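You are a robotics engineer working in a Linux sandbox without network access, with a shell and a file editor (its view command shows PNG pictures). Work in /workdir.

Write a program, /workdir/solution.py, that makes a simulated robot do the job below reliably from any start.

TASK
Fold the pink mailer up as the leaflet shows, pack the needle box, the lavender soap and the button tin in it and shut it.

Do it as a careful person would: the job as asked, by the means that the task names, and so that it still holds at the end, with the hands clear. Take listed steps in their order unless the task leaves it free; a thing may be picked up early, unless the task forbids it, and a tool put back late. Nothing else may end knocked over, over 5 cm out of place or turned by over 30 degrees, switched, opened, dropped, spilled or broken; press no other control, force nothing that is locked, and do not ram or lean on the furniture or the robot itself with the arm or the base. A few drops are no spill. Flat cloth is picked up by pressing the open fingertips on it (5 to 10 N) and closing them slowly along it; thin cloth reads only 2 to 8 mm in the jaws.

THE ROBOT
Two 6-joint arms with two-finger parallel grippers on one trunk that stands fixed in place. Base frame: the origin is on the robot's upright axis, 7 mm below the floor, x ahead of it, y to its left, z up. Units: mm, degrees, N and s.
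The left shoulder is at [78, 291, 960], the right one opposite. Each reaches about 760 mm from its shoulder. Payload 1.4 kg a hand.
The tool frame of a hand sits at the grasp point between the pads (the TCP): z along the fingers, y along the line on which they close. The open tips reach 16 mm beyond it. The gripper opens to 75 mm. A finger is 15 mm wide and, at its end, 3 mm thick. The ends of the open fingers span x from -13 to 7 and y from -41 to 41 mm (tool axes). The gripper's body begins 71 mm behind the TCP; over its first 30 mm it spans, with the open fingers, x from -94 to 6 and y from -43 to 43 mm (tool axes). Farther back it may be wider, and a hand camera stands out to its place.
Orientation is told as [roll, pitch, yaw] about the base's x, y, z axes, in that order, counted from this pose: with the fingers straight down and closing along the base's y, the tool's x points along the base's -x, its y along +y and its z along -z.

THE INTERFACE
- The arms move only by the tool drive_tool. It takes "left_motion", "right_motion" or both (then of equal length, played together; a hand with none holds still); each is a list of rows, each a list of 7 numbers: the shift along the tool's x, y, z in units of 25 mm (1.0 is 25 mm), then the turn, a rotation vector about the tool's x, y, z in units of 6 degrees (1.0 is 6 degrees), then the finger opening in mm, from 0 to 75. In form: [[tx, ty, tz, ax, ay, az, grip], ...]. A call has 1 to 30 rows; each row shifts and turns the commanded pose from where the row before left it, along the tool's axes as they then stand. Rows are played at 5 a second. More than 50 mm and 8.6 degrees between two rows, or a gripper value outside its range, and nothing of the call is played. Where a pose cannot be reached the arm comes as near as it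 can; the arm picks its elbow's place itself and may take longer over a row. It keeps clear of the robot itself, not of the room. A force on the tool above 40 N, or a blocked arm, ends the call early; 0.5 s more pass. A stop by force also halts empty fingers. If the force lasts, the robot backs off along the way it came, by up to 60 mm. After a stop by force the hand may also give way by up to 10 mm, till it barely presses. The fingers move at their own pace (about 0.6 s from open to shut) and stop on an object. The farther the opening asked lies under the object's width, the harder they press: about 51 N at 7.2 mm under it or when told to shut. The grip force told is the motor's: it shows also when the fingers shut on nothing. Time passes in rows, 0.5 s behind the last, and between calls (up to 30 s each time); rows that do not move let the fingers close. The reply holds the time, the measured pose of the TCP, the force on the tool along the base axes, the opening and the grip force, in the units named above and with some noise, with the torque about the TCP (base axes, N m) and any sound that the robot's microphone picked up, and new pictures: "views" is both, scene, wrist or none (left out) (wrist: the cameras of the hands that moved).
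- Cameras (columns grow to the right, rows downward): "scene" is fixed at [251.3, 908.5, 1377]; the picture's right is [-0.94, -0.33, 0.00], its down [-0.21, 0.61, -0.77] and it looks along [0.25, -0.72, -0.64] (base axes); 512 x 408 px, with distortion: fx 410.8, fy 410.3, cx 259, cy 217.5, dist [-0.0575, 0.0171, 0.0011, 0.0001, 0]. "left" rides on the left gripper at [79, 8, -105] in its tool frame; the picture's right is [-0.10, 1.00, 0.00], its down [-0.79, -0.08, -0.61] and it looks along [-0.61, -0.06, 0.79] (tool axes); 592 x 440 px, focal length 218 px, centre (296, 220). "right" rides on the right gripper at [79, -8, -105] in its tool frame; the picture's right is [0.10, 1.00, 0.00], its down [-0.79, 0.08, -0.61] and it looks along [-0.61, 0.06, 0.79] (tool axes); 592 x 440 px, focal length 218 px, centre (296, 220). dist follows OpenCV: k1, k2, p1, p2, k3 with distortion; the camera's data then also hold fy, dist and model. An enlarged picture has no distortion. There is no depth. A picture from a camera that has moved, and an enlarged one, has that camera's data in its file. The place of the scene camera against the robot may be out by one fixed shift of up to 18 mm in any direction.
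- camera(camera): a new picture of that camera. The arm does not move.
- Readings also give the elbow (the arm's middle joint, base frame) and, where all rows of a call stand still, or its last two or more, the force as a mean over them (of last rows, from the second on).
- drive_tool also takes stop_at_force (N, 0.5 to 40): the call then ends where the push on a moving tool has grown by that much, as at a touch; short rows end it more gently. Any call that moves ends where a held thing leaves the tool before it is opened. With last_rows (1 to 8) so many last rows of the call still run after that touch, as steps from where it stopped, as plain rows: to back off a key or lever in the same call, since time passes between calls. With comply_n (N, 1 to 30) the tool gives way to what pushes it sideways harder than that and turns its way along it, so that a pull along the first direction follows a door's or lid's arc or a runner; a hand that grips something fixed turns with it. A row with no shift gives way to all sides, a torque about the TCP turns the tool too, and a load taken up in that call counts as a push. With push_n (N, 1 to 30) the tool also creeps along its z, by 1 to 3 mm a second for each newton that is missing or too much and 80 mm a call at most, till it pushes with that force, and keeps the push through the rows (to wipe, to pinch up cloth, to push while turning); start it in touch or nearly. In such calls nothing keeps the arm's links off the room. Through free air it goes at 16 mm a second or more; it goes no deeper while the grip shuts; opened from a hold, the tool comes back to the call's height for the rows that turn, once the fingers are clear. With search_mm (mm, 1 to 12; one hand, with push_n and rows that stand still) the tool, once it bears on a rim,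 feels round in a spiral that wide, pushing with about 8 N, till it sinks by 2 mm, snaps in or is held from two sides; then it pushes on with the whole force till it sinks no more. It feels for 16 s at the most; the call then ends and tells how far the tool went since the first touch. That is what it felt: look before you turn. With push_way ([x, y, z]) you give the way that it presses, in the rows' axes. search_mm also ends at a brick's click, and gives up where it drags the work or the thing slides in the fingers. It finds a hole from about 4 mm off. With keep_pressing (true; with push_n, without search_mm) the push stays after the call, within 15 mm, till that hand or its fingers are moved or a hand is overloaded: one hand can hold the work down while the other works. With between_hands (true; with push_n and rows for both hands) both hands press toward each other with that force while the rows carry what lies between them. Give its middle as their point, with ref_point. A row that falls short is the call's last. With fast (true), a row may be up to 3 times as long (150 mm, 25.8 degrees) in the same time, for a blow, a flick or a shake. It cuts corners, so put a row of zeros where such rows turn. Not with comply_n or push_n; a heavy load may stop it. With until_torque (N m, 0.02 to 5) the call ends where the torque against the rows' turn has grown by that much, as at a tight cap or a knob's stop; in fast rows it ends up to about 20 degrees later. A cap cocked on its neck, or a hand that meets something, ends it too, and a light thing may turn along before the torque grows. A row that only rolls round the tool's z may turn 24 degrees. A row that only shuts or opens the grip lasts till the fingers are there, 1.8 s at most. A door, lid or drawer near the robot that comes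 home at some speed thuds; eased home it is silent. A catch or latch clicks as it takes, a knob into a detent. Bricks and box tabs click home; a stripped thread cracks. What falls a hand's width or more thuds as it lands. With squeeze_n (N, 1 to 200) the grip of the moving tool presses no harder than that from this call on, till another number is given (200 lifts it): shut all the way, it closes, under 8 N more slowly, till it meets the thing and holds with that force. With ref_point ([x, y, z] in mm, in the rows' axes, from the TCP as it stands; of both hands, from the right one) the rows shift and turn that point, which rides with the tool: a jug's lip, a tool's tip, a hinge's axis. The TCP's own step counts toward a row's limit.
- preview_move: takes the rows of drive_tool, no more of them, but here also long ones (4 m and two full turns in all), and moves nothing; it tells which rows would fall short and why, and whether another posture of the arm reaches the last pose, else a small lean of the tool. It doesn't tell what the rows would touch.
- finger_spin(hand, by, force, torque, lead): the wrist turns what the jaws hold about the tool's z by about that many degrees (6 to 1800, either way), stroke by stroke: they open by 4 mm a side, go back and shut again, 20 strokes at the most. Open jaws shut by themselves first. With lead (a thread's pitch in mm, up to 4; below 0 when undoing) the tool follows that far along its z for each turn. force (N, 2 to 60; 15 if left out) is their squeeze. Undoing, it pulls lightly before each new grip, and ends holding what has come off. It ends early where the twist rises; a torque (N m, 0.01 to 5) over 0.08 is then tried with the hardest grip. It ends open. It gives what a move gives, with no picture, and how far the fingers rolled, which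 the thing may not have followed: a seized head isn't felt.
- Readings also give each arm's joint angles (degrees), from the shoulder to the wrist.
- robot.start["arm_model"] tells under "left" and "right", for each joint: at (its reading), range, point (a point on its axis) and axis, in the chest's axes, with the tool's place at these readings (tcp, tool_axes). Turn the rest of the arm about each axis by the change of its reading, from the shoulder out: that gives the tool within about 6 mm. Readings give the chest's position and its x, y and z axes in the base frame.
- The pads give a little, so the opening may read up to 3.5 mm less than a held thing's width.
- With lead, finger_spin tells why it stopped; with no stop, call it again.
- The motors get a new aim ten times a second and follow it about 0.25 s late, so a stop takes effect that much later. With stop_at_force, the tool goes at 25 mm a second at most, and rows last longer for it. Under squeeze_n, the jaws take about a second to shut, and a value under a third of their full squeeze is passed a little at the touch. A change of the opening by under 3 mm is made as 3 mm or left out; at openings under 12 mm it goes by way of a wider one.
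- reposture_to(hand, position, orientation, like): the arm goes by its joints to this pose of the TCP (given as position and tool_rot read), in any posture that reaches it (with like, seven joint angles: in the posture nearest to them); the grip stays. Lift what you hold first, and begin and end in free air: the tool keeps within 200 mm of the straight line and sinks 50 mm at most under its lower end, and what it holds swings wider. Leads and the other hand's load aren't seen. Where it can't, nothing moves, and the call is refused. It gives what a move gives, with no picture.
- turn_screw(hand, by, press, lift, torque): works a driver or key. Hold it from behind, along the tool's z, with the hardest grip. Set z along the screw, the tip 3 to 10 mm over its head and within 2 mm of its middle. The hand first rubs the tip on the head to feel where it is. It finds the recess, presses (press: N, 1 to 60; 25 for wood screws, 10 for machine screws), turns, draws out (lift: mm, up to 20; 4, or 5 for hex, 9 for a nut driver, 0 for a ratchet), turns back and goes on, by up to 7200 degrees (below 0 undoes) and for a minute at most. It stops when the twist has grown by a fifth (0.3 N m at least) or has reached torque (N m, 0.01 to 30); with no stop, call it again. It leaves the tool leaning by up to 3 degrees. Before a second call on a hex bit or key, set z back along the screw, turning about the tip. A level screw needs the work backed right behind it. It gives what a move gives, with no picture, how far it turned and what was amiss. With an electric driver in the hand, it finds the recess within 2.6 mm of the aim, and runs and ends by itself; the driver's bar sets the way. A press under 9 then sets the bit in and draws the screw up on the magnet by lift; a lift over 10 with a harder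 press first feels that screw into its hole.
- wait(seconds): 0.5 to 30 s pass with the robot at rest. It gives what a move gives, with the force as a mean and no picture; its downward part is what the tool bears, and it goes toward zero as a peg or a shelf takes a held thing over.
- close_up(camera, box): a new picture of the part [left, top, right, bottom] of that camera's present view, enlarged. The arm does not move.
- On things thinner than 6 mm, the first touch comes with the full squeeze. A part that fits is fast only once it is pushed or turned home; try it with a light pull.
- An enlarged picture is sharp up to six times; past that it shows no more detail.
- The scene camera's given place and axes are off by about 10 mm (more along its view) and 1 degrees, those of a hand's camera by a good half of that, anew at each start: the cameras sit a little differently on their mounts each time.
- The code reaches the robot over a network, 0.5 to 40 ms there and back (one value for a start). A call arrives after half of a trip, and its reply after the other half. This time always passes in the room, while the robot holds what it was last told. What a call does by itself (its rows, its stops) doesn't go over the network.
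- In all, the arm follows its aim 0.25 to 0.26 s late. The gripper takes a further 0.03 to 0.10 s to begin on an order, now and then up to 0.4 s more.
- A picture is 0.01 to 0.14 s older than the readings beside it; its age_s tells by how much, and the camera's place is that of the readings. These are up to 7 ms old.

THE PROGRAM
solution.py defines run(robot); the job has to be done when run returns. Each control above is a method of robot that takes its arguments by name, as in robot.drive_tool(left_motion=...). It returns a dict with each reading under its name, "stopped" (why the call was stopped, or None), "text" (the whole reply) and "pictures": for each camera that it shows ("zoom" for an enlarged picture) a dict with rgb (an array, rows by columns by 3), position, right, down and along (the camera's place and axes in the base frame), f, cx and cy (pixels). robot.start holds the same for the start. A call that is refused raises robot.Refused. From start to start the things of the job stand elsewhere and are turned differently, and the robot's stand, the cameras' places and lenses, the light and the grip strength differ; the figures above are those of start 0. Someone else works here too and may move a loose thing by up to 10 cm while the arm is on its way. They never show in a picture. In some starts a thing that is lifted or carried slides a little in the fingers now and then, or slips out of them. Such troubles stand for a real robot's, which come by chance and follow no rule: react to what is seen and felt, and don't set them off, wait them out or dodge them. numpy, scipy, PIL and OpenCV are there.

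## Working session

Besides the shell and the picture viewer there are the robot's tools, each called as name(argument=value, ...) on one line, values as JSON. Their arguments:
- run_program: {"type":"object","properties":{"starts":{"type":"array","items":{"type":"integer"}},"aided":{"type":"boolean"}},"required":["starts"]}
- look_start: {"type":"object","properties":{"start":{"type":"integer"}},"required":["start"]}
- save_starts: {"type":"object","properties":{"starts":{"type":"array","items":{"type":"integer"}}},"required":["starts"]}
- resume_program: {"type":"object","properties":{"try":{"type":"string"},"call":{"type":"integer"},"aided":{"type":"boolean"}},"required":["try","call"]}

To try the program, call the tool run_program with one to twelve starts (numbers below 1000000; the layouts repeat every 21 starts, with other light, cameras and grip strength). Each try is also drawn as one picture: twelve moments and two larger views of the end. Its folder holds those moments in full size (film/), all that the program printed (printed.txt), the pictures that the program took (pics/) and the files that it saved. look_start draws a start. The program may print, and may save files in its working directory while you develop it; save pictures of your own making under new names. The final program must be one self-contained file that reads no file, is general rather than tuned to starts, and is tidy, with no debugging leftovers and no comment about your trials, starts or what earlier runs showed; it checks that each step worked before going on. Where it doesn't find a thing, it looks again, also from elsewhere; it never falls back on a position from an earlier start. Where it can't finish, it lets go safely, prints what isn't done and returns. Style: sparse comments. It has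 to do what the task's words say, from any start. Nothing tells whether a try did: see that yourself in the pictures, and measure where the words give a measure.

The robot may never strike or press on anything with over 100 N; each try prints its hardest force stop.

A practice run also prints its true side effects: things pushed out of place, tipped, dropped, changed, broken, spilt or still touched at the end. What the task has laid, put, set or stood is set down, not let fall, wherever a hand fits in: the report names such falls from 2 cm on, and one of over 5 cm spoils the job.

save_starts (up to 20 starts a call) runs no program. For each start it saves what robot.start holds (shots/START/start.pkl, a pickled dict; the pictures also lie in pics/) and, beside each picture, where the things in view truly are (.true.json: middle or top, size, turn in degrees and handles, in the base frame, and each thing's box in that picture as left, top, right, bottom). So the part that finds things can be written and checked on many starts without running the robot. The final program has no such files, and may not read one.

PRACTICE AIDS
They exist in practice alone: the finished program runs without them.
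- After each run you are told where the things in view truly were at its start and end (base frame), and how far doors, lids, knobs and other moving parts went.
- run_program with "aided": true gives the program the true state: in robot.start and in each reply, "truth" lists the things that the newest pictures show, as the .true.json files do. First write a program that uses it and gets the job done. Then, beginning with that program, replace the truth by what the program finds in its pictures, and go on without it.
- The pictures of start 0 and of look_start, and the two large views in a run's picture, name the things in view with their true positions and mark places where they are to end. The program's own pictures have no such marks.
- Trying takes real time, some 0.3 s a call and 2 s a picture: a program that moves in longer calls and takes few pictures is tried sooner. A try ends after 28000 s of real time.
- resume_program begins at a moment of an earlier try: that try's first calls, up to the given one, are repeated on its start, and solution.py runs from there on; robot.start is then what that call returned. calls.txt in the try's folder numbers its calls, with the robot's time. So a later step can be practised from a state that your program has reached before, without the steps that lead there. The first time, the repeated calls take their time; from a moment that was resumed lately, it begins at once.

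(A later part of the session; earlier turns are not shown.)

```bash
cd /workdir && python3 - <<'E'
p='src/10_base.py';s=open(p).read()
a=s.index("def torques(")
s=s[:a]+'''def torques(side, q, push):
    """The joints' torques (N m) that press with the fingertips."""
    tip, _, joints = chain(side, q)
    return np.stack([(np.cross(tip - point, push) * axis).sum(-1) for point, axis in joints], -1) / 1000


def own_weight(side, q):
    """The joints' torques (N m) that bear the arm."""
    _, axes, joints = chain(side, q)
    points, ways = np.array(joints).transpose(1, 0, 2)
    links = np.array([0 * Z, *np.diff(points[1:5], axis=0), 100 * axes[:, 2], 0 * Z]) * LINK_WEIGHTS[:, None]
    return (np.cross(np.cumsum(links[::-1], 0)[::-1], Z) * ways).sum(1) / 1000


'''
open(p,'w').write(s)
p='src/20_arm.py';s=open(p).read()
s=s.replace("levers = torques(self.side, self.q, way)[0]","levers = torques(self.side, self.q, way)")
s=s.replace("np.degrees(torques(self.side, q, push) / STIFFNESS)","np.degrees([torques(self.side, q, push), own_weight(self.side, q)] / STIFFNESS)")
s=s.replace("""next((key for key in self.reply if 'out of reach' in key), None)""","""''.join(self.reply[key] for key in self.reply if 'out of reach' in key)""")
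open(p,'w').write(s)
p='src/45_plan.py';s=open(p).read()
s=s.replace('''def box_distance(''','''def leaning(side, q, push):
    """The posture to command for a push: the robot keeps that one, too, clear of itself."""
    return q + np.degrees(torques(side, q, push) / STIFFNESS) * (1 + GEAR_LOSS)


def sweep(arm, path):
    """The arm's balls along a path, as it goes and as it is commanded."""
    postures = [point['q'] for point in path]
    postures += [leaning(arm.side, point['q'], point['push']) for point in path if 'push' in point]
    return list(balls(arm.side, np.array(postures), 20))


def box_distance(''')
s=s.replace('''        lack = (np.maximum(BALL_ROOM, least) + BALL_RADIUS - gaps).max(-1)
        coarse = BALL_RADIUS > 11
        coarse[[0, 10]] = True
        for other in others:
            apart = distance.cdist(points[..., coarse, :].reshape(-1, 3), other[coarse]) - BALL_RADIUS[coarse]
            lack = np.maximum(lack, (22 + BALL_RADIUS[coarse] - apart.min(1).reshape(*lack.shape, -1)).max(-1))
        return lack
''','''        return np.maximum((np.maximum(BALL_ROOM, least) + BALL_RADIUS - gaps).max(-1), jostling(points, others))
''')
s=s.replace('''class Planner:''','''def jostling(points, others):
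    """By how many mm an arm's balls are too near to the robot's plate or to the other arm's."""
    points, radius = points[..., COARSE, :], BALL_RADIUS[COARSE]
    gaps = box_distance(points, *PLATE) + 6
    for other in others:
        apart = distance.cdist(points.reshape(-1, 3), other[COARSE]) - radius
        gaps = np.minimum(gaps, apart.min(1).reshape(gaps.shape))
    return (20 + radius - gaps).max(-1)


class Planner:''')
s=s.replace("BULKY = BALL_RADIUS > 6\n","BULKY, COARSE = BALL_RADIUS > 6, (BALL_RADIUS > 11) | (BALL_RADIUS < 1.6)\n").replace("self.boxes = [PLATE]","self.boxes = []")
s=s.replace('''                cost[keep] += np.maximum(lack, 0) ** 2 / 2
''','''                if 'push' in point:
                    commanded = balls(arm.side, leaning(arm.side, q[keep], point['push']), grip)
                    lack = np.maximum(lack, jostling(commanded, others))
                cost[keep] += np.maximum(lack, 0) ** 2 / 2
''')
open(p,'w').write(s)
p='src/60_work.py';s=open(p).read()
a=s.index("    def clashes(");b=s.index("    def follow(")
s=s[:a]+'''    def best_hold(self, arm, holds, shapes, others):
        plans = [self.planner.stroke(arm, [dict(hold, later=shapes)], others) for hold in holds]
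        return min(((cost + rank, path) for rank, (cost, path) in enumerate(plans)), key=lambda plan: plan[0])

    def share(self, strokes, holds):
        """Choose one of some strokes, the hand for it and one of some holds for the other hand."""
        plans = []
        for number, points in enumerate(strokes):
            shapes = [point['shape'] for point in points[::2] + points[-1:]]
            if self.holder and min(np.linalg.norm(hold['at'] - self.holder.aim[0]) for hold in holds) < 25:
                lack = self.planner.crowding(self.holder, solve(self.holder.side, *self.holder.aim)[0][None], 0,
                                             shapes, [])[0]
                cost, path = self.planner.stroke(self.rig.other(self.holder), points, self.planner.body(self.holder))
                plans.append((cost + max(lack, 0) ** 2 / 2 - 8, number, self.rig.other(self.holder), path, None))
            for arm in self.rig.arms:
                other = self.rig.other(arm)
                cost, path = self.planner.stroke(arm, points)
                if cost < min([plan[0] for plan in plans] + [90]):
                    more, hold = self.best_hold(other, holds, shapes, sweep(arm, path))
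                    plans.append((cost + more, number, arm, path, hold))
                    if more > 15:
                        tips = [np.tile(point['at'], (len(BALL_RADIUS), 1)) for point in path]
                        more, hold = self.best_hold(other, holds, shapes, tips)
                        if hold:
                            cost, path = self.planner.stroke(arm, points, sweep(other, hold))
                            plans.append((cost + more, number, arm, path, hold))
        cost, *plan = min(plans, key=lambda plan: plan[0], default=[np.inf])
        print('   plans', [(round(p[0]) if p[0] < 999 else '-', p[1], p[2].side[0], bool(p[4])) for p in plans])  # DEBUG
        if np.isinf(cost):
            raise Trouble('the hands do not reach')
        return plan

    def prepare(self, strokes, spots, force=14):
        """Set the holding hand down for one of some strokes; returns its number, the free hand and its path."""
        number, arm, path, hold = self.share(strokes, [
            dict(at=self.mailer.at(*spot, CARD / 2), push=-force * Z, shape=self.mailer, wish=upright) for spot in spots])
        if hold:
            self.let_go()
            other, (point,) = self.rig.other(arm), hold
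            if jostling(np.array(sweep(other, hold)), self.planner.body(arm)).max() > -10:
                self.park(arm)
            above = solve(other.side, point['at'] + 18 * Z, point['axes'])[0]
            self.rig.move(other, *self.travel(other, above, 0), dict(at=point['at'], step=5),
                          dict(push=point['push'], rows=3))
            self.holder = other
        return number, arm, path

'''+s[b:]
open(p,'w').write(s)
E
cat > exp/e18.py <<'E'
def run(robot):
    rig,H,m=resume(robot,'021_start19/a');L,R=rig.arms
    def arc(a,**k):
        sh=m.folded({'front':max(a,m['front'])});nrm=sh.on('front',0,0)[1][:,2]
        return dict(at=m.folded({'front':a}).on('front',35,-118,-4)[0],push=nrm*np.interp(a,[20,50,90,140],[0,3,3.5,4.5]),shape=sh,touch=['front'],step=8,a=a,wish=lambda R:(np.maximum(angle_to(R[...,2],nrm)-max(80,140-a),0)/6)**2,**k)
    m['front']=max(m['front'],25)
    pts=[dict(at=m.at(35,-140,12),shape=m)]+[arc(a) for a in(8,30,50,70,90,105,120,132,142)]
    n,arm,path=H.prepare([pts],[(20,15),(0,15),(-20,15),(0,35)],18);hd=H.holder
    print(m.local(H.holder.aim[0]),H.holder.aim[1][:,2]@m.axes,H.holder.aim[1][:,0]@m.axes);show(rig,hd,m)
    H.follow(arm,path[:2])
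    for p in path[2:]: rig.move(arm,p,views='wrist');show(rig,arm,m,f"{p['a']} {arm.pressing(unit(p['push'])):.1f}")
    keep(H,'a')
    for hold in(5,25,75,200,0):
        rig.move(arm,*[dict(p,step=20,push=0*Z) for p in path[:2:-1]],views='wrist');show(rig,arm,m,'rel')
        if hold: rig.move(arm,*[dict(p,step=15,push=p['push']*np.clip((p['a']-75)/50,0,2)) for p in path[4:]],dict(rows=hold),views='wrist');show(rig,arm,m,'held')
    keep(H,'b')
E
./build.sh exp/e18.py && python3 exp/dry.py
```

```text
   plans [('-', 0, 'r', False), (22, 0, 'l', True), (3, 0, 'r', True)]
[ 0.  15.   1.4] [ 0.1 -0.1 -1. ] [-0.5 -0.9  0. ]
== state a call 84
== state b call 102
dry ok, sim time 109
```

resume_program(try="runs/021_start19", call=72, aided=true)

```text
start 19: the program crashed; ended at 201 s after 7 calls; force stops 0; side effects: swap box is still touched; swap box front is still touched; picture: runs/026_start19/film.png
truly, at the start (base frame, mm): pink mailer middle [446.0, 123.0, 751.0], turned -93.0 degrees; needle box middle [478.0, -289.0, 766.0], turned 49.0 degrees; pink mailer inside top [450.0, 123.0, 753.0], turned -93.0 degrees; lavender soap middle [411.0, -222.0, 766.0], turned 40.0 degrees; button tin middle [545.0, -357.0, 766.0], turned 45.0 degrees; pink mailer right front ear middle [349.0, 8.0, 751.0], turned to -0.0 degrees (shut 90.0, open 0.0); pink mailer front wall middle [353.0, 128.0, 751.0], turned to 0.0 degrees (shut 90.0, open 0.0); pink mailer right outer wall middle [439.0, -11.0, 751.0], turned to -0.0 degrees (shut 90.0, open 0.0); pink mailer left front ear middle [360.0, 248.0, 751.0], turned to -0.0 degrees (shut 90.0, open 0.0); pink mailer right wall top middle [438.0, -51.0, 751.0], turned to 0.0 degrees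 (shut 90.0, open 0.0); pink mailer right inner wall middle [436.0, -90.0, 751.0], turned to 0.0 degrees (shut 90.0, open 0.0); pink mailer left outer wall middle [452.0, 258.0, 751.0], turned to -0.0 degrees (shut 90.0, open 0.0); pink mailer right back ear middle [532.0, -1.0, 751.0], turned to 0.0 degrees (shut 90.0, open 0.0); pink mailer back wall middle [539.0, 119.0, 751.0], turned to -0.0 degrees (shut 90.0, open 0.0); pink mailer left wall top middle [454.0, 298.0, 751.0], turned to 0.0 degrees (shut 90.0, open 0.0); pink mailer left back ear middle [543.0, 239.0, 751.0], turned to 0.0 degrees (shut 90.0, open 0.0)
truly, at the end (base frame, mm): pink mailer middle [452.0, 131.0, 751.0], turned -98.0 degrees; needle box middle [478.0, -289.0, 766.0], turned 49.0 degrees; pink mailer inside top [456.0, 130.0, 753.0], turned -98.0 degrees; button tin middle [545.0, -357.0, 766.0], turned 45.0 degrees; pink mailer front wall middle [369.0, 142.0, 774.0], turned to 39.2 degrees (shut 90.0, open 0.0); pink mailer back wall middle [545.0, 118.0, 751.0], turned to 0.0 degrees (shut 90.0, open 0.0); pink mailer right front ear middle [361.0, 25.0, 784.0], turned to 30.7 degrees (shut 90.0, open 0.0); pink mailer left outer wall middle [471.0, 264.0, 751.0], turned to 0.0 degrees (shut 90.0, open 0.0); pink mailer right outer wall middle [434.0, -3.0, 751.0], turned to 0.0 degrees (shut 90.0, open 0.0); pink mailer left back ear middle [560.0, 237.0, 751.0], turned to 0.1 degrees (shut 90.0, open 0.0); pink mailer right back ear middle [526.0, -1.0, 751.0], turned to 0.0 degrees (shut 90.0, open 0.0); pink mailer left front ear middle [386.0, 261.0, 774.0], turned to 0.0 degrees (shut 90.0, open 0.0); pink mailer left wall top middle [477.0, 304.0, 751.0], turned to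 -0.0 degrees (shut 90.0, open 0.0); pink mailer lid middle [635.0, 105.0, 751.0], turned to -0.0 degrees (shut 90.0, open 0.0); pink mailer right wall top middle [428.0, -43.0, 751.0], turned to 0.1 degrees (shut 90.0, open 0.0); pink mailer left lid wing middle [650.0, 218.0, 751.0], turned to 0.0 degrees (shut 90.0, open 0.0)
truly, parts that move: pink mailer right front ear turns from 90 (shut) to 0 (open) degrees: -0 at the start, -0 to 30.7 on the way, 30.7 at the end; pink mailer front wall turns from 90 (shut) to 0 (open) degrees: 0 at the start, 0 to 39.2 on the way, 39.2 at the end; pink mailer right outer wall turns from 90 (shut) to 0 (open) degrees: -0 at the start, -0 to -0 on the way, 0 at the end; pink mailer left front ear turns from 90 (shut) to 0 (open) degrees: -0 at the start, -0 to -0 on the way, 0 at the end; pink mailer right wall top turns from 90 (shut) to 0 (open) degrees: 0 at the start, 0 to 0.1 on the way, 0.1 at the end; pink mailer right inner wall turns from 90 (shut) to 0 (open) degrees: 0 at the start, 0 to 0 on the way, -0 at the end; pink mailer left outer wall turns from 90 (shut) to 0 (open) degrees: -0 at the start, -0 to -0 on the way, 0 at the end; pink mailer right back ear turns from 90 (shut) to 0 (open) degrees: 0 at the start, 0 to 0 on the way, 0 at the end
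   plans [('-', 0, 'r', False), (22, 0, 'l', True), (3, 0, 'r', True)]
[ 0.  15.   1.4] [ 0.1 -0.1 -1. ] [-0.5 -0.9  0. ]
2  l [ 0.4 12.3  1.2] e [ 0.4 -2.7 -0.2] F [-1.2  0.  20.9]  T [452, 131, 751] y-98 front=18 fe+=31
5 30 2.7 r [  34.1 -125.1   19.2] e [ -0.9 -13.3  -8.1] F [-1.4 -2.7 -1.2]  T [452, 131, 751] y-98 front=18 fe+=31
6 50 4.3 r [  35.3 -110.4   42. ] e [  0.3 -11.3  -2.5] F [ 2.9 -6.6 -2.9]  T [452, 131, 751] y-98 front=39 fe+=31
Traceback (most recent call last):
  File "solution.py", line 1072, in run
    for p in path[2:]: rig.move(arm,p,views='wrist');show(rig,arm,m,f"{p['a']} {arm.pressing(unit(p['push'])):.1f}")
                       ~~~~~~~~^^^^^^^^^^^^^^^^^^^^^
  File "solution.py", line 255, in move
    self.move_together({arm: path}, **options)
    ~~~~~~~~~~~~~~~~~~^^^^^^^^^^^^^^^^^^^^^^^^
  File "solution.py", line 272, in move_together
    raise Trouble(hitch)
<run_path>.Trouble: row 1 (row 1: the arm would meet the other arm; short by 5.0 mm and 0.0 degrees)
```

```bash
cd /workdir && cat > /tmp/d.py <<'E'
import sys
sys.argv=['x','v']
src=open('/workdir/exp/dry.py').read().replace("run(fake);","""
def show(rig,arm,m,tag=''):
    for a in('aim','command'):
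      for b in('aim','command'):
        P=balls('right',solve('right',*getattr(rig.right,a))[0],0);B=balls('left',solve('left',*getattr(rig.left,b))[0],0)
        D=distance.cdist(P,B)-BALL_RADIUS-BALL_RADIUS[:,None];i,j=np.unravel_index(D.argmin(),D.shape);print(round(D.min()),i,j,end=' | ')
    print(tag,rig.left.q,rig.right.q)
run(fake);""")
exec(src)
E
python3 /tmp/d.py | head -12; python3 - <<'E'
from PIL import Image
im=Image.open('/workdir/runs/026_start19/film.png');im.crop((0,600,1280,1000)).save('/workdir/v/a.png')
E
```

```text
   plans [('-', 0, 'r', False), (22, 0, 'l', True), (3, 0, 'r', True)]
[ 0.  15.   1.4] [ 0.1 -0.1 -1. ] [-0.5 -0.9  0. ]
115 50 48 | 126 45 48 | 106 45 48 | 117 50 73 |  [-22.   74.6  51.3  61.4  -6.6  20. ] [23.2 42.1 98.2 29.1 51.2 35.5]
64 67 68 | 46 67 68 | 55 67 68 | 41 67 68 | 30 -1.1 [-22.   74.6  51.3  61.4  -6.6  20. ] [ 65.3  35.8 114.7 -19.6 -27.2  12.5]
52 67 68 | 35 67 68 | 33 67 68 | 23 67 68 | 50 -1.2 [-22.   74.6  51.3  61.4  -6.6  20. ] [ 62.1  33.2 111.  -15.7 -25.7  10.8]
44 67 68 | 29 67 68 | 31 67 68 | 16 50 69 | 70 -1.1 [-22.   74.6  51.3  61.4  -6.6  20. ] [ 59.5  32.7 109.  -13.4 -24.4   8.8]
37 67 69 | 25 67 69 | 32 67 69 | 20 67 69 | 90 -0.2 [-22.   74.6  51.3  61.4  -6.6  20. ] [ 56.7  36.7 106.8 -11.8 -22.5   6.8]
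36 67 69 | 22 67 69 | 34 67 69 | 19 67 69 | 105 -1.0 [-22.   74.6  51.3  61.4  -6.6  20. ] [ 54.7  38.3 105.1 -11.1 -21.    5.4]
35 9 57 | 22 67 69 | 26 9 57 | 21 67 69 | 120 -2.1 [-22.   74.6  51.3  61.4  -6.6  20. ] [ 53.   40.6 103.5 -12.8 -19.4   4.1]
25 12 57 | 22 67 70 | 23 12 57 | 18 24 57 | 132 -2.4 [-22.   74.6  51.3  61.4  -6.6  20. ] [ 51.8  42.7 102.5 -12.5 -18.2   3.3]
19 12 57 | 16 24 57 | 18 18 57 | 18 24 57 | 142 -2.5 [-22.   74.6  51.3  61.4  -6.6  20. ] [ 51.1  44.6 101.7 -12.5 -17.1   2.8]
== state a call 84
```

View /workdir/v/a.png

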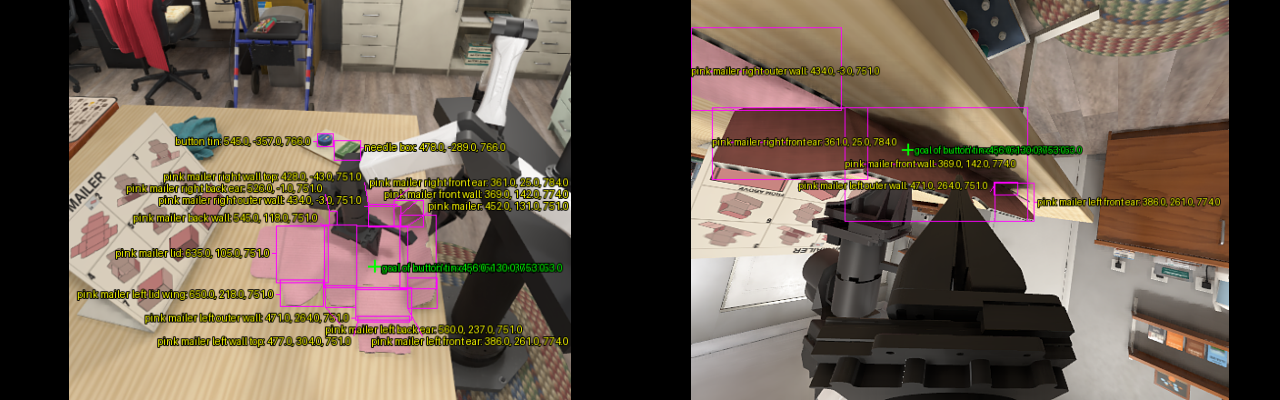

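```bash
cd /workdir && python3 - <<'E'
p='src/45_plan.py';s=open(p).read()
s=s.replace("38, 38, 48, 42, 36, 36, 42, 48]","38, 38, 48, 42, 36, 36, 42, 48, 42, 42, 42, 42]").replace("[14] * 8]","[14] * 12]")
s=s.replace("""    (elbow, _), (cuff, _), (wrist, motor) = joints[2:5]
    return np.concatenate([hand, np.stack([wrist, wrist + 58 * motor, *np.linspace(elbow, cuff, 6)], -2)], -2)""","""    (shoulder, _), (elbow, _), (cuff, _), (wrist, motor) = joints[1:5]
    links = [wrist, wrist + 58 * motor, *np.linspace(elbow, cuff, 6), *np.linspace(shoulder, elbow, 6)[1:-1]]
    return np.concatenate([hand, np.stack(links, -2)], -2)""")
open(p,'w').write(s)
E
cat > exp/e16.py <<'E'
import re
def run(robot):
    rig,H,m=resume(robot,'021_start19/a');L,R=rig.arms;H.let_go();rng=np.random.default_rng(2);log=[];nh=len(HAND)
    def gaps(q,B):
        D=distance.cdist(balls('right',q,0),B)-BALL_RADIUS-BALL_RADIUS[:,None];D[nh-4:nh]=D[:,nh-4:nh]=99;return D
    def plate(q,B=None): return (box_distance(balls('right',q,0),*PLATE)-BALL_RADIUS).min()
    for k,(qL,qR) in enumerate((([-25,65,55,58,0,0],[10,30,115,10,0,0]),([-50,70,45,30,40,90],[-10,30,115,30,0,0]),([-45,45,95,30,-40,-80],[-5,30,70,50,0,0]),([-60,45,100,-10,50,0],[-20,40,60,50,0,0]))):
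        for a,q in((R,qR),(L,qL)): rig.move(a,*H.travel(a,vec(*q),0))
        qL=solve('left',*L.command)[0];B=balls('left',qL,0);q0=solve('right',*R.command)[0];n=0;seen={}
        for _ in range(6000):
            q1=rng.uniform([10,10,30,-60,-80,-110],[95,85,150,85,80,110])
            if gaps(q1,B).min()>-15: continue
            Q=np.linspace(q0,q1,100);g=np.array([gaps(q,B).min() for q in Q]);i,j=(g<55).argmax(),(g<-15).argmax()
            if min(map(plate,Q[:j:3]))<25 or i<3: continue
            key=tuple(max(x,nh-1) for x in np.unravel_index(gaps(Q[j],B).argmin(),(len(B),)*2));seen[key]=seen.get(key,0)+1
            if seen[key]>3: continue
            Q=np.vstack([np.linspace(q0,Q[i],6)[1:],np.linspace(Q[i],Q[j],26)[1:]]);rows=[];p,A=R.command;n+=1
            for p2,A2 in zip(*chain('right',Q)[:2]):
                rows.append([*(A.T@(p2-A2@TIP-p+A@TIP)/25).tolist(),*(turn_of(A.T@A2)/6).tolist(),0]);p,A=p2,A2
            if not DRY: log.append((k,qL,Q,robot.preview_move(right_motion=rows)['text'],L.q))
            if n==55: break
        print(k,n)
    pickle.dump(log,open('log.pkl','wb'))
E
./build.sh exp/e16.py && time python3 exp/dry.py
```

```text
0 55
1 55
2 55
3 55
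dry ok, sim time 27
real	0m25.625s
user	0m25.656s
sys	0m0.123s
```

resume_program(try="runs/021_start19", call=72)

```text
start 19: the program ran to its end; ended at 229 s after 229 calls; force stops 0; side effects: none; picture: runs/027_start19/film.png
truly, at the start (base frame, mm): pink mailer middle [446.0, 123.0, 751.0], turned -93.0 degrees; needle box middle [478.0, -289.0, 766.0], turned 49.0 degrees; pink mailer inside top [450.0, 123.0, 753.0], turned -93.0 degrees; lavender soap middle [411.0, -222.0, 766.0], turned 40.0 degrees; button tin middle [545.0, -357.0, 766.0], turned 45.0 degrees; pink mailer right front ear middle [349.0, 8.0, 751.0], turned to -0.0 degrees (shut 90.0, open 0.0); pink mailer front wall middle [353.0, 128.0, 751.0], turned to 0.0 degrees (shut 90.0, open 0.0); pink mailer right outer wall middle [439.0, -11.0, 751.0], turned to -0.0 degrees (shut 90.0, open 0.0); pink mailer left front ear middle [360.0, 248.0, 751.0], turned to -0.0 degrees (shut 90.0, open 0.0); pink mailer right wall top middle [438.0, -51.0, 751.0], turned to 0.0 degrees (shut 90.0, open 0.0); pink mailer right inner wall middle [436.0, -90.0, 751.0], turned to 0.0 degrees (shut 90.0, open 0.0); pink mailer left outer wall middle [452.0, 258.0, 751.0], turned to -0.0 degrees (shut 90.0, open 0.0); pink mailer right back ear middle [532.0, -1.0, 751.0], turned to 0.0 degrees (shut 90.0, open 0.0); pink mailer back wall middle [539.0, 119.0, 751.0], turned to -0.0 degrees (shut 90.0, open 0.0); pink mailer left wall top middle [454.0, 298.0, 751.0], turned to 0.0 degrees (shut 90.0, open 0.0); pink mailer left back ear middle [543.0, 239.0, 751.0], turned to 0.0 degrees (shut 90.0, open 0.0)
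truly, at the end (base frame, mm): pink mailer middle [447.0, 124.0, 751.0], turned -98.0 degrees; needle box middle [478.0, -291.0, 766.0], turned 50.0 degrees; pink mailer inside top [451.0, 123.0, 753.0], turned -98.0 degrees; lavender soap middle [411.0, -223.0, 766.0], turned 39.0 degrees; button tin middle [545.0, -357.0, 766.0], turned 45.0 degrees; pink mailer right wall top middle [423.0, -49.0, 751.0], turned to 0.1 degrees (shut 90.0, open 0.0); pink mailer right inner wall middle [418.0, -88.0, 752.0], turned to -0.0 degrees (shut 90.0, open 0.0); pink mailer right outer wall middle [429.0, -10.0, 751.0], turned to 0.0 degrees (shut 90.0, open 0.0); pink mailer right front ear middle [346.0, 20.0, 775.0], turned to 30.6 degrees (shut 90.0, open 0.0); pink mailer right back ear middle [522.0, -7.0, 751.0], turned to 0.0 degrees (shut 90.0, open 0.0); pink mailer front wall middle [357.0, 136.0, 763.0], turned to 18.2 degrees (shut 90.0, open 0.0); pink mailer right lid wing middle [614.0, -14.0, 751.0], turned to 0.0 degrees (shut 90.0, open 0.0); pink mailer back wall middle [539.0, 111.0, 751.0], turned to -0.0 degrees (shut 90.0, open 0.0); narrow cream board middle [478.0, -289.0, 754.0], turned 45.0 degrees; pink mailer lid middle [630.0, 99.0, 751.0], turned to -0.0 degrees (shut 90.0, open 0.0); pink mailer left front ear middle [374.0, 255.0, 762.0], turned to 0.0 degrees (shut 90.0, open 0.0)
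truly, parts that move: pink mailer right front ear turns from 90 (shut) to 0 (open) degrees: -0 at the start, -0 to 30.7 on the way, 30.6 at the end; pink mailer front wall turns from 90 (shut) to 0 (open) degrees: 0 at the start, 0 to 18.3 on the way, 18.2 at the end; pink mailer right outer wall turns from 90 (shut) to 0 (open) degrees: -0 at the start, -0 to -0 on the way, 0 at the end; pink mailer left front ear turns from 90 (shut) to 0 (open) degrees: -0 at the start, -0 to -0 on the way, 0 at the end; pink mailer right wall top turns from 90 (shut) to 0 (open) degrees: 0 at the start, 0 to 0.1 on the way, 0.1 at the end; pink mailer right inner wall turns from 90 (shut) to 0 (open) degrees: 0 at the start, 0 to 0 on the way, -0 at the end; pink mailer left outer wall turns from 90 (shut) to 0 (open) degrees: -0 at the start, -0 to -0 on the way, 0 at the end; pink mailer right back ear turns from 90 (shut) to 0 (open) degrees: 0 at the start, 0 to 0 on the way, 0 at the end
0 55
1 55
2 55
3 55
```

```bash
cd /workdir && cat > exp/an23.py <<'E'
exec(open('/workdir/exp/off.py').read())
import re,collections
log=[l[:4] for l in pickle.load(open('runs/027_start19/log.pkl','rb'))]+[l for l in pickle.load(open('runs/023_start19/log.pkl','rb')) if l[0]<3]
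res=collections.defaultdict(list);nh=len(HAND);data=[]
for k,qL,Q,t in log:
    mm=re.search(r'row (\d+): ([^;)]*)',t)
    if mm and 'other arm' not in mm[2]: continue
    B=balls('left',qL,0)
    q=Q[-1] if not mm else (Q[int(mm[1])-1]+Q[max(int(mm[1])-2,0)])/2
    if mm and int(mm[1])<=5: print('early',mm[1])
    D=distance.cdist(balls('right',q,0),B)-BALL_RADIUS-BALL_RADIUS[:,None];D[nh-4:nh]=D[:,nh-4:nh]=99
    i,j=np.unravel_index(D.argmin(),D.shape);data.append((qL,q,bool(mm)))
    res[tuple(sorted((int(max(i-nh,-1)),int(max(j-nh,-1)))))].append((round(D.min()),bool(mm)))
for k in sorted(res): print(k,' '.join(str(g) if h else '<' for g,h in sorted(res[k])[::-1][:14]))
pickle.dump(data,open('/tmp/sc.pkl','wb'))
E
python3 exp/an23.py
```

```text
early 5
early 5
early 5
early 4
early 4
early 5
early 5
early 5
early 5
early 5
early 5
early 5
early 5
early 5
(-1, -1) 99 99 79 79 < 46 < 33 < < < 8 5 3
(-1, 0) 2 1 -3 -3 -6 -6 -8 -8
(-1, 1) < < 43 < 18 18 14 11 < 10 9 8 7 7
(-1, 2) 12
(-1, 4) 53 -2
(-1, 5) 88 39 31 30 11 2 -3 -6 -8
(-1, 6) 70 29 22 5 3 3 2 2 1 -1 -1 -5 -7 -7
(-1, 7) 74 17 13 11 10 7 7 7 6 5 5 4 3 2
(0, 1) < 16 9 9 8 6 5 1 0 0 0 0 -1 -1
(0, 3) 81 45
(0, 5) 15
(0, 6) 74 50
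(0, 7) 80 73 18 15 -3 -4 -8
(1, 1) 5 5 2 1 -1 -2 -2 -2 -3 < < <
(1, 3) 9 2 -1 -9
(1, 4) 1 -1
(1, 5) 14 -1 -5 -12 <
(1, 6) 8 7 5 5 4 2 2 1 1 -2 -3 -4 -4 -5
(1, 7) 12 11 11 11 10 10 8 8 8 7 5 5 5 4
(3, 6) 15 14
(3, 7) 11 10
(4, 5) 91 52 43 33 23 17 4
(4, 6) 95 84 12 8
(4, 7) -13 <
(5, 5) 22
(5, 6) 17 13 5 4
(5, 7) 27 -15 -17
(6, 6) 8 8
(6, 7) 20 -6 -9 -10 -15
(7, 7) 13 5 1 -1
```

```bash
cd /workdir && sed -i 's/;D\[nh-4:nh\]=D\[:,nh-4:nh\]=99//; s/max(i-nh,-1)/max(i-nh,-5)/; s/max(j-nh,-1)/max(j-nh,-5)/; s/if mm and int(mm\[1\])<=5: print.*/if mm and int(mm[1])<=5: continue/' exp/an23.py && python3 exp/an23.py
```

```text
(-5, -5) 8 3 2 1 1 -1 -4 -5 -6 -8 -9 -14 -15 <
(-5, -3) -14
(-5, -1) 11 6 -1 -3 -9 -9 -9 < < < < < < -17
(-5, 0) 2 1 -3 -3 -6 -6 -8 -8
(-5, 1) 11 10 9 8 7 5 5 5 5 5 4 4 4 4
(-5, 2) 12
(-5, 4) -2
(-5, 5) 39 31 30 11 2 -3 -6 -8
(-5, 6) 29 22 5 3 3 2 2 1 -1 -1 -5 -7
(-5, 7) 17 13 11 7 7 7 6 5 5 4 3 2 1 1
(-4, 1) 0
(-3, -1) -4 -7
(-3, 7) -10
(-2, 1) -6
(-1, -1) < < <
(-1, 0) -7 < <
(-1, 1) -4 -5 -10 -11 -14 -15 -16 < < -25
(-1, 5) 22 -1
(-1, 7) 10 9 -14 -17
(0, 1) 9 8 6 1 0 0 0 0 -1 -1 -2 -3 -3 -4
(0, 3) 45
(0, 5) 15
(0, 7) -3 -4 -8
(1, 1) 5 5 2 1 -1 -2 -2 -2 -3 < < <
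(1, 3) 9 2 -1 -9
(1, 4) -1
(1, 5) 14 -1 -5 -12
(1, 6) 8 7 5 4 2 1 1 -3 -4 -4 -5 -6 -7
(1, 7) 12 11 10 10 8 8 8 7 5 5 4 3 3 2
(3, 6) 15 14
(3, 7) 11 10
(4, 5) 52 43 33 23 17 4
(4, 6) 8
(4, 7) -13 <
(5, 6) 17 13 5 4
(5, 7) -15 -17
(6, 6) 8 8
(6, 7) 20 -6 -9 -10 -15
(7, 7) 5 1 -1
```

```bash
cd /workdir && cat > exp/an27.py <<'E'
exec(open('/workdir/exp/off.py').read())
from scipy.optimize import least_squares
data=pickle.load(open('/tmp/sc.pkl','rb'));QL,QR,hit=map(np.array,zip(*data));nh=len(HAND)
def frames(side,q):
    tip,axes,J=chain(side,q);F3=spin(Z,q[:,0])@spin(Y,q[:,1]+q[:,2]);F4=F3@spin(Y,q[:,3]);return tip,axes,J[2][0],F3,J[4][0],F4
FL,FR=frames('left',QL),frames('right',QR)
def model(p,F):
    tip,A,el,F3,wr,F4=F
    hand=np.vstack([HAND[:-1,:4][COARSE[:nh-1]],[[p[0],0,p[1],p[2]]]]);hand[:-1,3]+=p[3]
    fore=np.vstack([[[0,0,0,48]],np.linspace([p[4],0,p[5],p[6]],[p[7],0,205,p[8]],5),[[-60,p[9],245,p[10]],[-60,-p[9],245,p[10]]]])
    w=np.array([[p[11],0,0,p[12]],[p[13],0,p[14],p[15]]])
    return np.concatenate([o[:,None]+b[:,:3]@np.swapaxes(R,1,2) for o,R,b in((tip,A,hand),(el,F3,fore),(wr,F4,w))],1),np.r_[hand[:,3],fore[:,3],w[:,3]]
def gap(p):
    (a,r),(b,_)=model(p,FL),model(p,FR);return (np.linalg.norm(a[:,:,None]-b[:,None],axis=-1)-r-r[:,None]).min((1,2))
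p0=vec(86,-130,26,0,-60,60,40,-60,40,10,45,0,38,-58,0,38)
def res(p): g=gap(p);return np.r_[np.where(hit,np.where(g>0,2*g,g),np.minimum(g,0)),(p-p0)*.15]
p=least_squares(res,p0,loss='soft_l1',f_scale=5).x;print(p);g=gap(p);print(np.sort(g[hit])[::-1][:20],np.percentile(g[hit],[5,25,50,75]),np.sort(g[~hit])[:10])
E
python3 exp/an27.py
```

```text
[  81.9 -134.3   11.2    0.2  -44.   -73.3   56.8  -65.8   45.5    7.8   44.1   -3.1   30.7  -66.1   -7.7   37.9]
[17.  14.5 12.1 11.4 11.4  8.9  8.8  8.6  8.5  8.3  7.9  7.6  7.5  7.5  7.4  7.2  6.5  6.2  6.1  6. ] [-13.3  -5.2  -1.6   1.5] [-34.8 -28.8 -21.1 -20.2 -18.9 -18.5 -18.2 -17.9 -17.  -16.6]
```

```bash
cd /workdir && python3 - <<'E'
p='src/45_plan.py';s=open(p).read()
s=s.replace("38, 38, 48, 42, 36, 36, 42, 48, 42, 42, 42, 42]","34, 40, 54, 52, 50, 48, 47, 47, 42, 42, 42, 50]")
s=s.replace("""    (shoulder, _), (elbow, _), (cuff, _), (wrist, motor) = joints[1:5]
    links = [wrist, wrist + 58 * motor, *np.linspace(elbow, cuff, 6), *np.linspace(shoulder, elbow, 6)[1:-1]]
""","""    (shoulder, _), (elbow, across), (cuff, _), (wrist, motor) = joints[1:5]
    crook = elbow + 0.06 * (cuff - elbow) + 0.22 * np.cross(cuff - elbow, across)
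    links = [wrist, wrist + 64 * motor, *np.linspace(crook, cuff, 6), *np.linspace(shoulder, elbow, 5)[1:]]
""").replace("[(86, 0, -130, 26, 0, 10)]","[(84, 0, -131, 23, 0, 10)]").replace("return (20 + radius - gaps).max(-1)","return (20 + radius - gaps).max(-1) * 1.5")
open(p,'w').write(s)
E
./build.sh exp/e18.py; python3 exp/an23.py | cut -c1-40 | awk '$3>9'; python3 exp/dry.py
```

```text
(-5, -5) 21 3 1 1 -2 -3 -5 -5 -6 -8 -9 -
(-5, 6) 14 11 10 7 2 0 -4 -5 -7
(-5, 7) 12 8 7 6 6 5 4 2 2 1 1 0 -3 -4
(-5, 11) 10
(-1, -1) < < <
(-1, 0) <
(1, 11) 12 2 -2
(4, 7) < -10
   plans [('-', 0, 'r', False), (13, 0, 'l', True), (3, 0, 'r', True)]
[20.  15.   1.4] [ 0.2 -0.3 -0.9] [1.  0.  0.2]
== state a call 84
== state b call 102
dry ok, sim time 109
```

resume_program(try="runs/021_start19", call=72, aided=true)

```text
start 19: the program ran to its end; ended at 293 s after 30 calls; force stops 0; side effects: swap box is still touched; picture: runs/028_start19/film.png
truly, at the start (base frame, mm): pink mailer middle [446.0, 123.0, 751.0], turned -93.0 degrees; needle box middle [478.0, -289.0, 766.0], turned 49.0 degrees; pink mailer inside top [450.0, 123.0, 753.0], turned -93.0 degrees; lavender soap middle [411.0, -222.0, 766.0], turned 40.0 degrees; button tin middle [545.0, -357.0, 766.0], turned 45.0 degrees; pink mailer right front ear middle [349.0, 8.0, 751.0], turned to -0.0 degrees (shut 90.0, open 0.0); pink mailer front wall middle [353.0, 128.0, 751.0], turned to 0.0 degrees (shut 90.0, open 0.0); pink mailer right outer wall middle [439.0, -11.0, 751.0], turned to -0.0 degrees (shut 90.0, open 0.0); pink mailer left front ear middle [360.0, 248.0, 751.0], turned to -0.0 degrees (shut 90.0, open 0.0); pink mailer right wall top middle [438.0, -51.0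, 751.0], turned to 0.0 degrees (shut 90.0, open 0.0); pink mailer right inner wall middle [436.0, -90.0, 751.0], turned to 0.0 degrees (shut 90.0, open 0.0); pink mailer left outer wall middle [452.0, 258.0, 751.0], turned to -0.0 degrees (shut 90.0, open 0.0); pink mailer right back ear middle [532.0, -1.0, 751.0], turned to 0.0 degrees (shut 90.0, open 0.0); pink mailer back wall middle [539.0, 119.0, 751.0], turned to -0.0 degrees (shut 90.0, open 0.0); pink mailer left wall top middle [454.0, 298.0, 751.0], turned to 0.0 degrees (shut 90.0, open 0.0); pink mailer left back ear middle [543.0, 239.0, 751.0], turned to 0.0 degrees (shut 90.0, open 0.0)
truly, at the end (base frame, mm): pink mailer middle [466.0, 129.0, 751.0], turned -96.0 degrees; needle box middle [478.0, -289.0, 766.0], turned 49.0 degrees; pink mailer inside top [470.0, 129.0, 753.0], turned -96.0 degrees; lavender soap middle [411.0, -222.0, 766.0], turned 40.0 degrees; button tin middle [545.0, -357.0, 766.0], turned 45.0 degrees; pink mailer front wall middle [389.0, 138.0, 781.0], turned to 54.1 degrees (shut 90.0, open 0.0); pink mailer back wall middle [558.0, 119.0, 751.0], turned to 0.0 degrees (shut 90.0, open 0.0); pink mailer right front ear middle [386.0, 21.0, 787.0], turned to 29.9 degrees (shut 90.0, open 0.0); pink mailer right outer wall middle [451.0, -5.0, 751.0], turned to 0.0 degrees (shut 90.0, open 0.0); pink mailer right back ear middle [543.0, -1.0, 751.0], turned to 0.0 degrees (shut 90.0, open 0.0); pink mailer left outer wall middle [481.0, 263.0, 751.0], turned to 0.0 degrees (shut 90.0, open 0.0); pink mailer left back ear middle [570.0, 238.0, 751.0], turned to 0.0 degrees (shut 90.0, open 0.0); pink mailer right wall top middle [446.0, -45.0, 751.0], turned to 0.1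 degrees (shut 90.0, open 0.0); pink mailer left front ear middle [403.0, 257.0, 780.0], turned to 0.0 degrees (shut 90.0, open 0.0); pink mailer lid middle [649.0, 108.0, 751.0], turned to -0.0 degrees (shut 90.0, open 0.0); pink mailer left wall top middle [486.0, 303.0, 751.0], turned to -0.0 degrees (shut 90.0, open 0.0)
truly, parts that move: pink mailer right front ear turns from 90 (shut) to 0 (open) degrees: -0 at the start, -0 to 30.7 on the way, 29.9 at the end; pink mailer front wall turns from 90 (shut) to 0 (open) degrees: 0 at the start, 0 to 94.8 on the way, 54.1 at the end; pink mailer right outer wall turns from 90 (shut) to 0 (open) degrees: -0 at the start, -0 to -0 on the way, 0 at the end; pink mailer left front ear turns from 90 (shut) to 0 (open) degrees: -0 at the start, -0 to -0 on the way, 0 at the end; pink mailer right wall top turns from 90 (shut) to 0 (open) degrees: 0 at the start, 0 to 0.1 on the way, 0.1 at the end; pink mailer right inner wall turns from 90 (shut) to 0 (open) degrees: 0 at the start, 0 to 0 on the way, 0 at the end; pink mailer left outer wall turns from 90 (shut) to 0 (open) degrees: -0 at the start, -0 to -0 on the way, 0 at the end; pink mailer right back ear turns from 90 (shut) to 0 (open) degrees: 0 at the start, 0 to 0 on the way, 0 at the end
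   plans [('-', 0, 'r', False), (13, 0, 'l', True), (3, 0, 'r', True)]
[20.  15.   1.4] [ 0.2 -0.3 -0.9] [1.  0.  0.2]
2  l [19.  13.   1.6] e [-1.  -2.   0.2] F [-1.2 -5.9 20.3]  T [452, 131, 751] y-98 front=18 fe+=31
5 30 4.5 r [  35.9 -137.3   10.5] e [  0.9 -25.5 -16.8] F [-3.9 -2.1 -4.2]  T [452, 131, 751] y-98 front=18 fe+=31
6 50 4.6 r [  36.8 -111.7   38.7] e [  1.8 -12.6  -5.8] F [ 4.3 -7.  -1.7]  T [454, 131, 751] y-98 front=35 fe+=31
7 70 4.5 r [ 37.8 -91.2  57.8] e [ 2.8 -9.9  1.3] F [ 5.1 -6.8  1.5]  T [454, 131, 751] y-98 front=58 fe+=31
8 90 3.5 r [ 37.8 -60.5  57.8] e [ 2.8  0.  -3.7] F [ 6.7 -7.1  1.5]  T [454, 131, 751] y-98 front=85 fe+=31
9 105 4.8 r [ 37.4 -50.9  52.4] e [ 2.4 -6.5 -8. ] F [ 4.2 -7.7  1.1]  T [454, 131, 751] y-98 front=95 fe+=31
10 120 7.4 r [ 33.  -50.1  43.3] e [ -2.  -20.9 -11.9] F [  7.1 -11.    4.5]  T [454, 131, 751] y-98 front=95 fe+=30
11 132 7.7 r [ 29.9 -50.7  30.9] e [ -5.1 -32.4 -17.5] F [  5.3 -13.1   6.5]  T [454, 131, 751] y-98 front=95 fe+=30
12 142 7.2 r [ 28.2 -51.6  22.2] e [ -6.8 -41.1 -18.9] F [  5.9 -13.8   6.4]  T [454, 131, 751] y-98 front=95 fe+=30
== state a call 84
13 rel r [  36.7 -100.9   41.1] e [ 1.7 -1.8 -3.4] F [ 0.6 -0.6  2.8]  T [455, 131, 751] y-98 front=52 fe+=30
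14 held r [ 37.3 -42.9  14.4] e [  2.3 -32.4 -26.6] F [  5.4 -11.9   5.8]  T [464, 129, 751] y-97 front=94 fe+=30
15 rel r [  35.7 -101.7   43.1] e [ 0.7 -2.6 -1.4] F [-0.1  0.8  2.7]  T [464, 129, 751] y-97 front=53 fe+=30
17 held r [ 39.8 -43.   12. ] e [  4.8 -32.5 -29. ] F [  3.4 -10.1   4.4]  T [465, 129, 751] y-97 front=93 fe+=30
18 rel r [  36.8 -101.7   41.1] e [ 1.8 -2.6 -3.4] F [0.4 0.8 2.1]  T [465, 129, 751] y-97 front=54 fe+=30
21 held r [ 38.9 -42.4  11. ] e [  3.9 -31.9 -30. ] F [  2.8 -10.2   2.9]  T [465, 129, 751] y-97 front=93 fe+=30
22 rel r [  36.6 -102.4   40.8] e [ 1.6 -3.3 -3.8] F [0.6 1.  2.6]  T [465, 129, 751] y-97 front=54 fe+=30
29 held r [ 39.1 -41.7  12. ] e [  4.1 -31.2 -29. ] F [  3.  -10.7   2.6]  T [466, 129, 751] y-97 front=93 fe+=30
30 rel r [  34.8 -101.6   43.6] e [-0.2 -2.5 -0.9] F [0.3 0.7 2.4]  T [466, 129, 751] y-96 front=54 fe+=30
== state b call 102
```

```bash
cd /workdir
python3 - <<'E'
p='/workdir/src/10_base.py';s=open(p).read()
s=s.replace('''def torques(side, q, push):
    """The joints' torques (N m) that press with the fingertips."""
    tip, _, joints = chain(side, q)
''','''def torques(side, q, push, finger=0):
    """The joints' torques (N m) that press with a fingertip, which lies some way along the tool's y."""
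    tip, axes, joints = chain(side, q)
    tip = tip + finger * axes[..., 1]
''')
open(p,'w').write(s)
p='/workdir/src/20_arm.py';s=open(p).read()
s=s.replace("press, weight = np.degrees([torques(self.side, q, push), own_weight(self.side, q)] / STIFFNESS)","""loads = torques(self.side, q, push, finger), own_weight(self.side, q)
                press, weight = np.degrees(loads / STIFFNESS)""")
s=s.replace("last, command, states = self.joints_for(tip, axes)[0], self.command, []","last, command, finger, states = self.joints_for(tip, axes)[0], self.command, self.finger, []")
s=s.replace("more, grip = point.get('push', push) - push, point.get('grip', grip)","more, grip, finger = point.get('push', push) - push, point.get('grip', grip), point.get('finger', finger)")
s=s.replace("push=push, grip=grip, way=way, trim=trim))","push=push, grip=grip, finger=finger, way=way, trim=trim))").replace("'push', 'grip', 'way', 'trim'","'push', 'grip', 'finger', 'way', 'trim'")
s=s.replace("self.grip = self.width\n","self.grip, self.finger = self.width, 0\n")
open(p,'w').write(s)
E
cat > exp/e19.py <<'E'
def run(robot):
    rig,H,m=resume(robot,'015_start19/a');L,R=rig.arms;H.holder=R;peek(H)
    out=m.way(0,-1);G=44
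    def stroke(u,f):
        def pt(a,r,tilt,w=0,**k):
            d=out*cos(a)+Z*sin(a);n=f*(out*cos(tilt)-Z*sin(tilt));opt=pinching(n)[:72]
            return dict(at=m.at(u,-56.5,w)+r*d-n*f*G/2,options=opt,finger=f*G/2,grip=G,shape=m.folded({'front':a}),touch=['front'],wish=lambda A:(A[...,2]@m.way(1,0)/(.06+a/50))**2,a=a,d=d,**k)
        P=[pt(0,87,10,22),pt(0,81,10,-1,step=5,steady=9)]
        for a,t in((2,10),(5,12),(9,16),(14,22),(20,28),(28,30),(38,30)):
            p=pt(a,73,t,-1,step=3,steady=3);p['push']=-6*p['d']+min(a*.3,2.5)*(Z*cos(a)-out*sin(a));P.append(p)
        return P
    n,arm,path=H.prepare([stroke(u,f) for u in(-40,40) for f in(-1,1)],[(0,20),(20,20),(-20,20)],20)
    print(n,arm.side,path[1]['axes'].T@m.axes,m.local(path[1]['at']))
    H.follow(arm,path[:2]+[dict(push=-2.5*Z,rows=2)]);show(rig,arm,m,'down');z=arm.tip[2]
    at=path[1]['at']-8*out;at[2]=z
    rig.move(arm,dict(at=at,step=2),dict(push=-6*out-2.5*Z,rows=3),views='wrist');show(rig,arm,m,'in');keep(H,'a')
    for p in path[2:]: rig.move(arm,p,views='wrist');show(rig,arm,m,p['a'])
    rig.move(arm,dict(at=p['at']+p['d']*20,push=0*Z,step=8),views='wrist');show(rig,arm,m,'rel');keep(H,'b')
E
./build.sh exp/e19.py; python3 exp/dry.py
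```

```text
1  
   plans [(4, 0, 'l', True), (6, 1, 'l', True), (19, 2, 'l', True), (46, 2, 'l', True), (8, 3, 'r', True)]
0 left [[-1.   0.  -0. ]
 [ 0.   1.   0.2]
 [ 0.   0.2 -1. ]] [ -40.  -115.8    2.8]
== state a call 54
== state b call 62
dry ok, sim time 22
```

resume_program(try="runs/015_start19", call=49, aided=true)

```text
start 19: the program ran to its end; ended at 164 s after 13 calls; force stops 0; side effects: swap box is still touched; picture: runs/029_start19/film.png
truly, at the start (base frame, mm): pink mailer middle [446.0, 123.0, 751.0], turned -93.0 degrees; needle box middle [478.0, -289.0, 766.0], turned 49.0 degrees; pink mailer inside top [450.0, 123.0, 753.0], turned -93.0 degrees; lavender soap middle [411.0, -222.0, 766.0], turned 40.0 degrees; button tin middle [545.0, -357.0, 766.0], turned 45.0 degrees; pink mailer right front ear middle [349.0, 8.0, 751.0], turned to -0.0 degrees (shut 90.0, open 0.0); pink mailer front wall middle [353.0, 128.0, 751.0], turned to 0.0 degrees (shut 90.0, open 0.0); pink mailer right outer wall middle [439.0, -11.0, 751.0], turned to -0.0 degrees (shut 90.0, open 0.0); pink mailer left front ear middle [360.0, 248.0, 751.0], turned to -0.0 degrees (shut 90.0, open 0.0); pink mailer right wall top middle [438.0, -51.0, 751.0], turned to 0.0 degrees (shut 90.0, open 0.0); pink mailer right inner wall middle [436.0, -90.0, 751.0], turned to 0.0 degrees (shut 90.0, open 0.0); pink mailer left outer wall middle [452.0, 258.0, 751.0], turned to -0.0 degrees (shut 90.0, open 0.0); pink mailer right back ear middle [532.0, -1.0, 751.0], turned to 0.0 degrees (shut 90.0, open 0.0); pink mailer back wall middle [539.0, 119.0, 751.0], turned to -0.0 degrees (shut 90.0, open 0.0); pink mailer left wall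 top middle [454.0, 298.0, 751.0], turned to 0.0 degrees (shut 90.0, open 0.0); pink mailer left back ear middle [543.0, 239.0, 751.0], turned to 0.0 degrees (shut 90.0, open 0.0)
truly, at the end (base frame, mm): pink mailer middle [475.0, 125.0, 751.0], turned -92.0 degrees; needle box middle [478.0, -289.0, 766.0], turned 49.0 degrees; pink mailer inside top [479.0, 125.0, 753.0], turned -92.0 degrees; lavender soap middle [411.0, -222.0, 766.0], turned 40.0 degrees; button tin middle [545.0, -357.0, 766.0], turned 45.0 degrees; pink mailer back wall middle [568.0, 121.0, 751.0], turned to 0.0 degrees (shut 90.0, open 0.0); pink mailer front wall middle [382.0, 129.0, 751.0], turned to 0.0 degrees (shut 90.0, open 0.0); pink mailer left front ear middle [388.0, 249.0, 751.0], turned to 0.0 degrees (shut 90.0, open 0.0); pink mailer right outer wall middle [469.0, -10.0, 751.0], turned to 0.0 degrees (shut 90.0, open 0.0); pink mailer right back ear middle [561.0, 1.0, 751.0], turned to 0.0 degrees (shut 90.0, open 0.0); pink mailer right front ear middle [378.0, 8.0, 751.0], turned to 0.0 degrees (shut 90.0, open 0.0); pink mailer left outer wall middle [480.0, 260.0, 751.0], turned to 0.0 degrees (shut 90.0, open 0.0); pink mailer right wall top middle [467.0, -50.0, 751.0], turned to -0.0 degrees (shut 90.0, open 0.0); pink mailer left back ear middle [571.0, 241.0, 751.0], turned to 0.0 degrees (shut 90.0, open 0.0); pink mailer lid middle [659.0, 117.0, 751.0], turned to -0.0 degrees (shut 90.0, open 0.0); pink mailer right lid wing middle [654.0, 3.0, 751.0], turned to 0.0 degrees (shut 90.0, open 0.0)
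truly, parts that move: pink mailer right front ear turns from 90 (shut) to 0 (open) degrees: -0 at the start, -0 to -0 on the way, 0 at the end; pink mailer front wall turns from 90 (shut) to 0 (open) degrees: 0 at the start, 0 to 4.5 on the way, 0 at the end; pink mailer right outer wall turns from 90 (shut) to 0 (open) degrees: -0 at the start, -0 to -0 on the way, 0 at the end; pink mailer left front ear turns from 90 (shut) to 0 (open) degrees: -0 at the start, -0 to -0 on the way, 0 at the end; pink mailer right wall top turns from 90 (shut) to 0 (open) degrees: 0 at the start, 0 to 0 on the way, -0 at the end; pink mailer right inner wall turns from 90 (shut) to 0 (open) degrees: 0 at the start, 0 to 0 on the way, 0 at the end; pink mailer left outer wall turns from 90 (shut) to 0 (open) degrees: -0 at the start, -0 to -0 on the way, 0 at the end; pink mailer right back ear turns from 90 (shut) to 0 (open) degrees: 0 at the start, 0 to 0 on the way, 0 at the end
1  T [474, 125, 751] y-92 
   plans [(4, 0, 'l', True), (6, 1, 'l', True), (19, 2, 'l', True), (46, 2, 'l', True), (8, 3, 'r', True)]
0 left [[-1.   0.  -0. ]
 [ 0.   1.   0.2]
 [ 0.   0.2 -1. ]] [ -40.  -115.8    2.8]
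4 down l [ -42.  -121.6    3.1] e [-2.  -5.8  0.3] F [-1.4 -4.4  6.3] w44.2 T [474, 125, 751] y-92 
5 in l [ -38.7 -104.1    4.3] e [1.3 3.8 1.2] F [-1.4 -8.   2.7] w44.4 T [475, 125, 751] y-92 
== state a call 54
6 2 l [ -38.5 -103.3    7.8] e [1.5 4.5 2.5] F [ 1.  -3.9 -2.9] w44.6 T [475, 125, 751] y-92 front=2
7 5 l [ -38.3 -103.    11.8] e [1.7 4.7 1.9] F [ 1.5 -1.2 -3.9] w44.6 T [475, 125, 751] y-92 front=4
8 9 l [-31.8 -78.4  33. ] e [ 8.2 29.1 16.5] F [ 0.6  0.8 -2.1] w44.2 T [475, 125, 751] y-92 
9 14 l [-27.1 -63.4  52.9] e [12.9 43.5 28. ] F [ 1.9  4.6 -2. ] w44.2 T [475, 125, 751] y-92 
10 20 l [-27.5 -68.   62.8] e [12.5 37.7 28.5] F [ 1.5  4.  -2. ] w44.2 T [475, 125, 751] y-92 
11 28 l [-27.1 -66.8  70.4] e [12.9 35.1 26.1] F [ 1.8  3.9 -1.4] w44.2 T [475, 125, 751] y-92 
12 38 l [-29.3 -68.   74.2] e [10.7 26.9 19.2] F [-0.4 -0.  -2.7] w44.2 T [475, 125, 751] y-92 
13 rel l [ -41.9 -111.6   68.6] e [-1.9 -0.9  1.4] F [ 1.7  2.6 -2.4] w44.2 T [475, 125, 751] y-92 
== state b call 62
```

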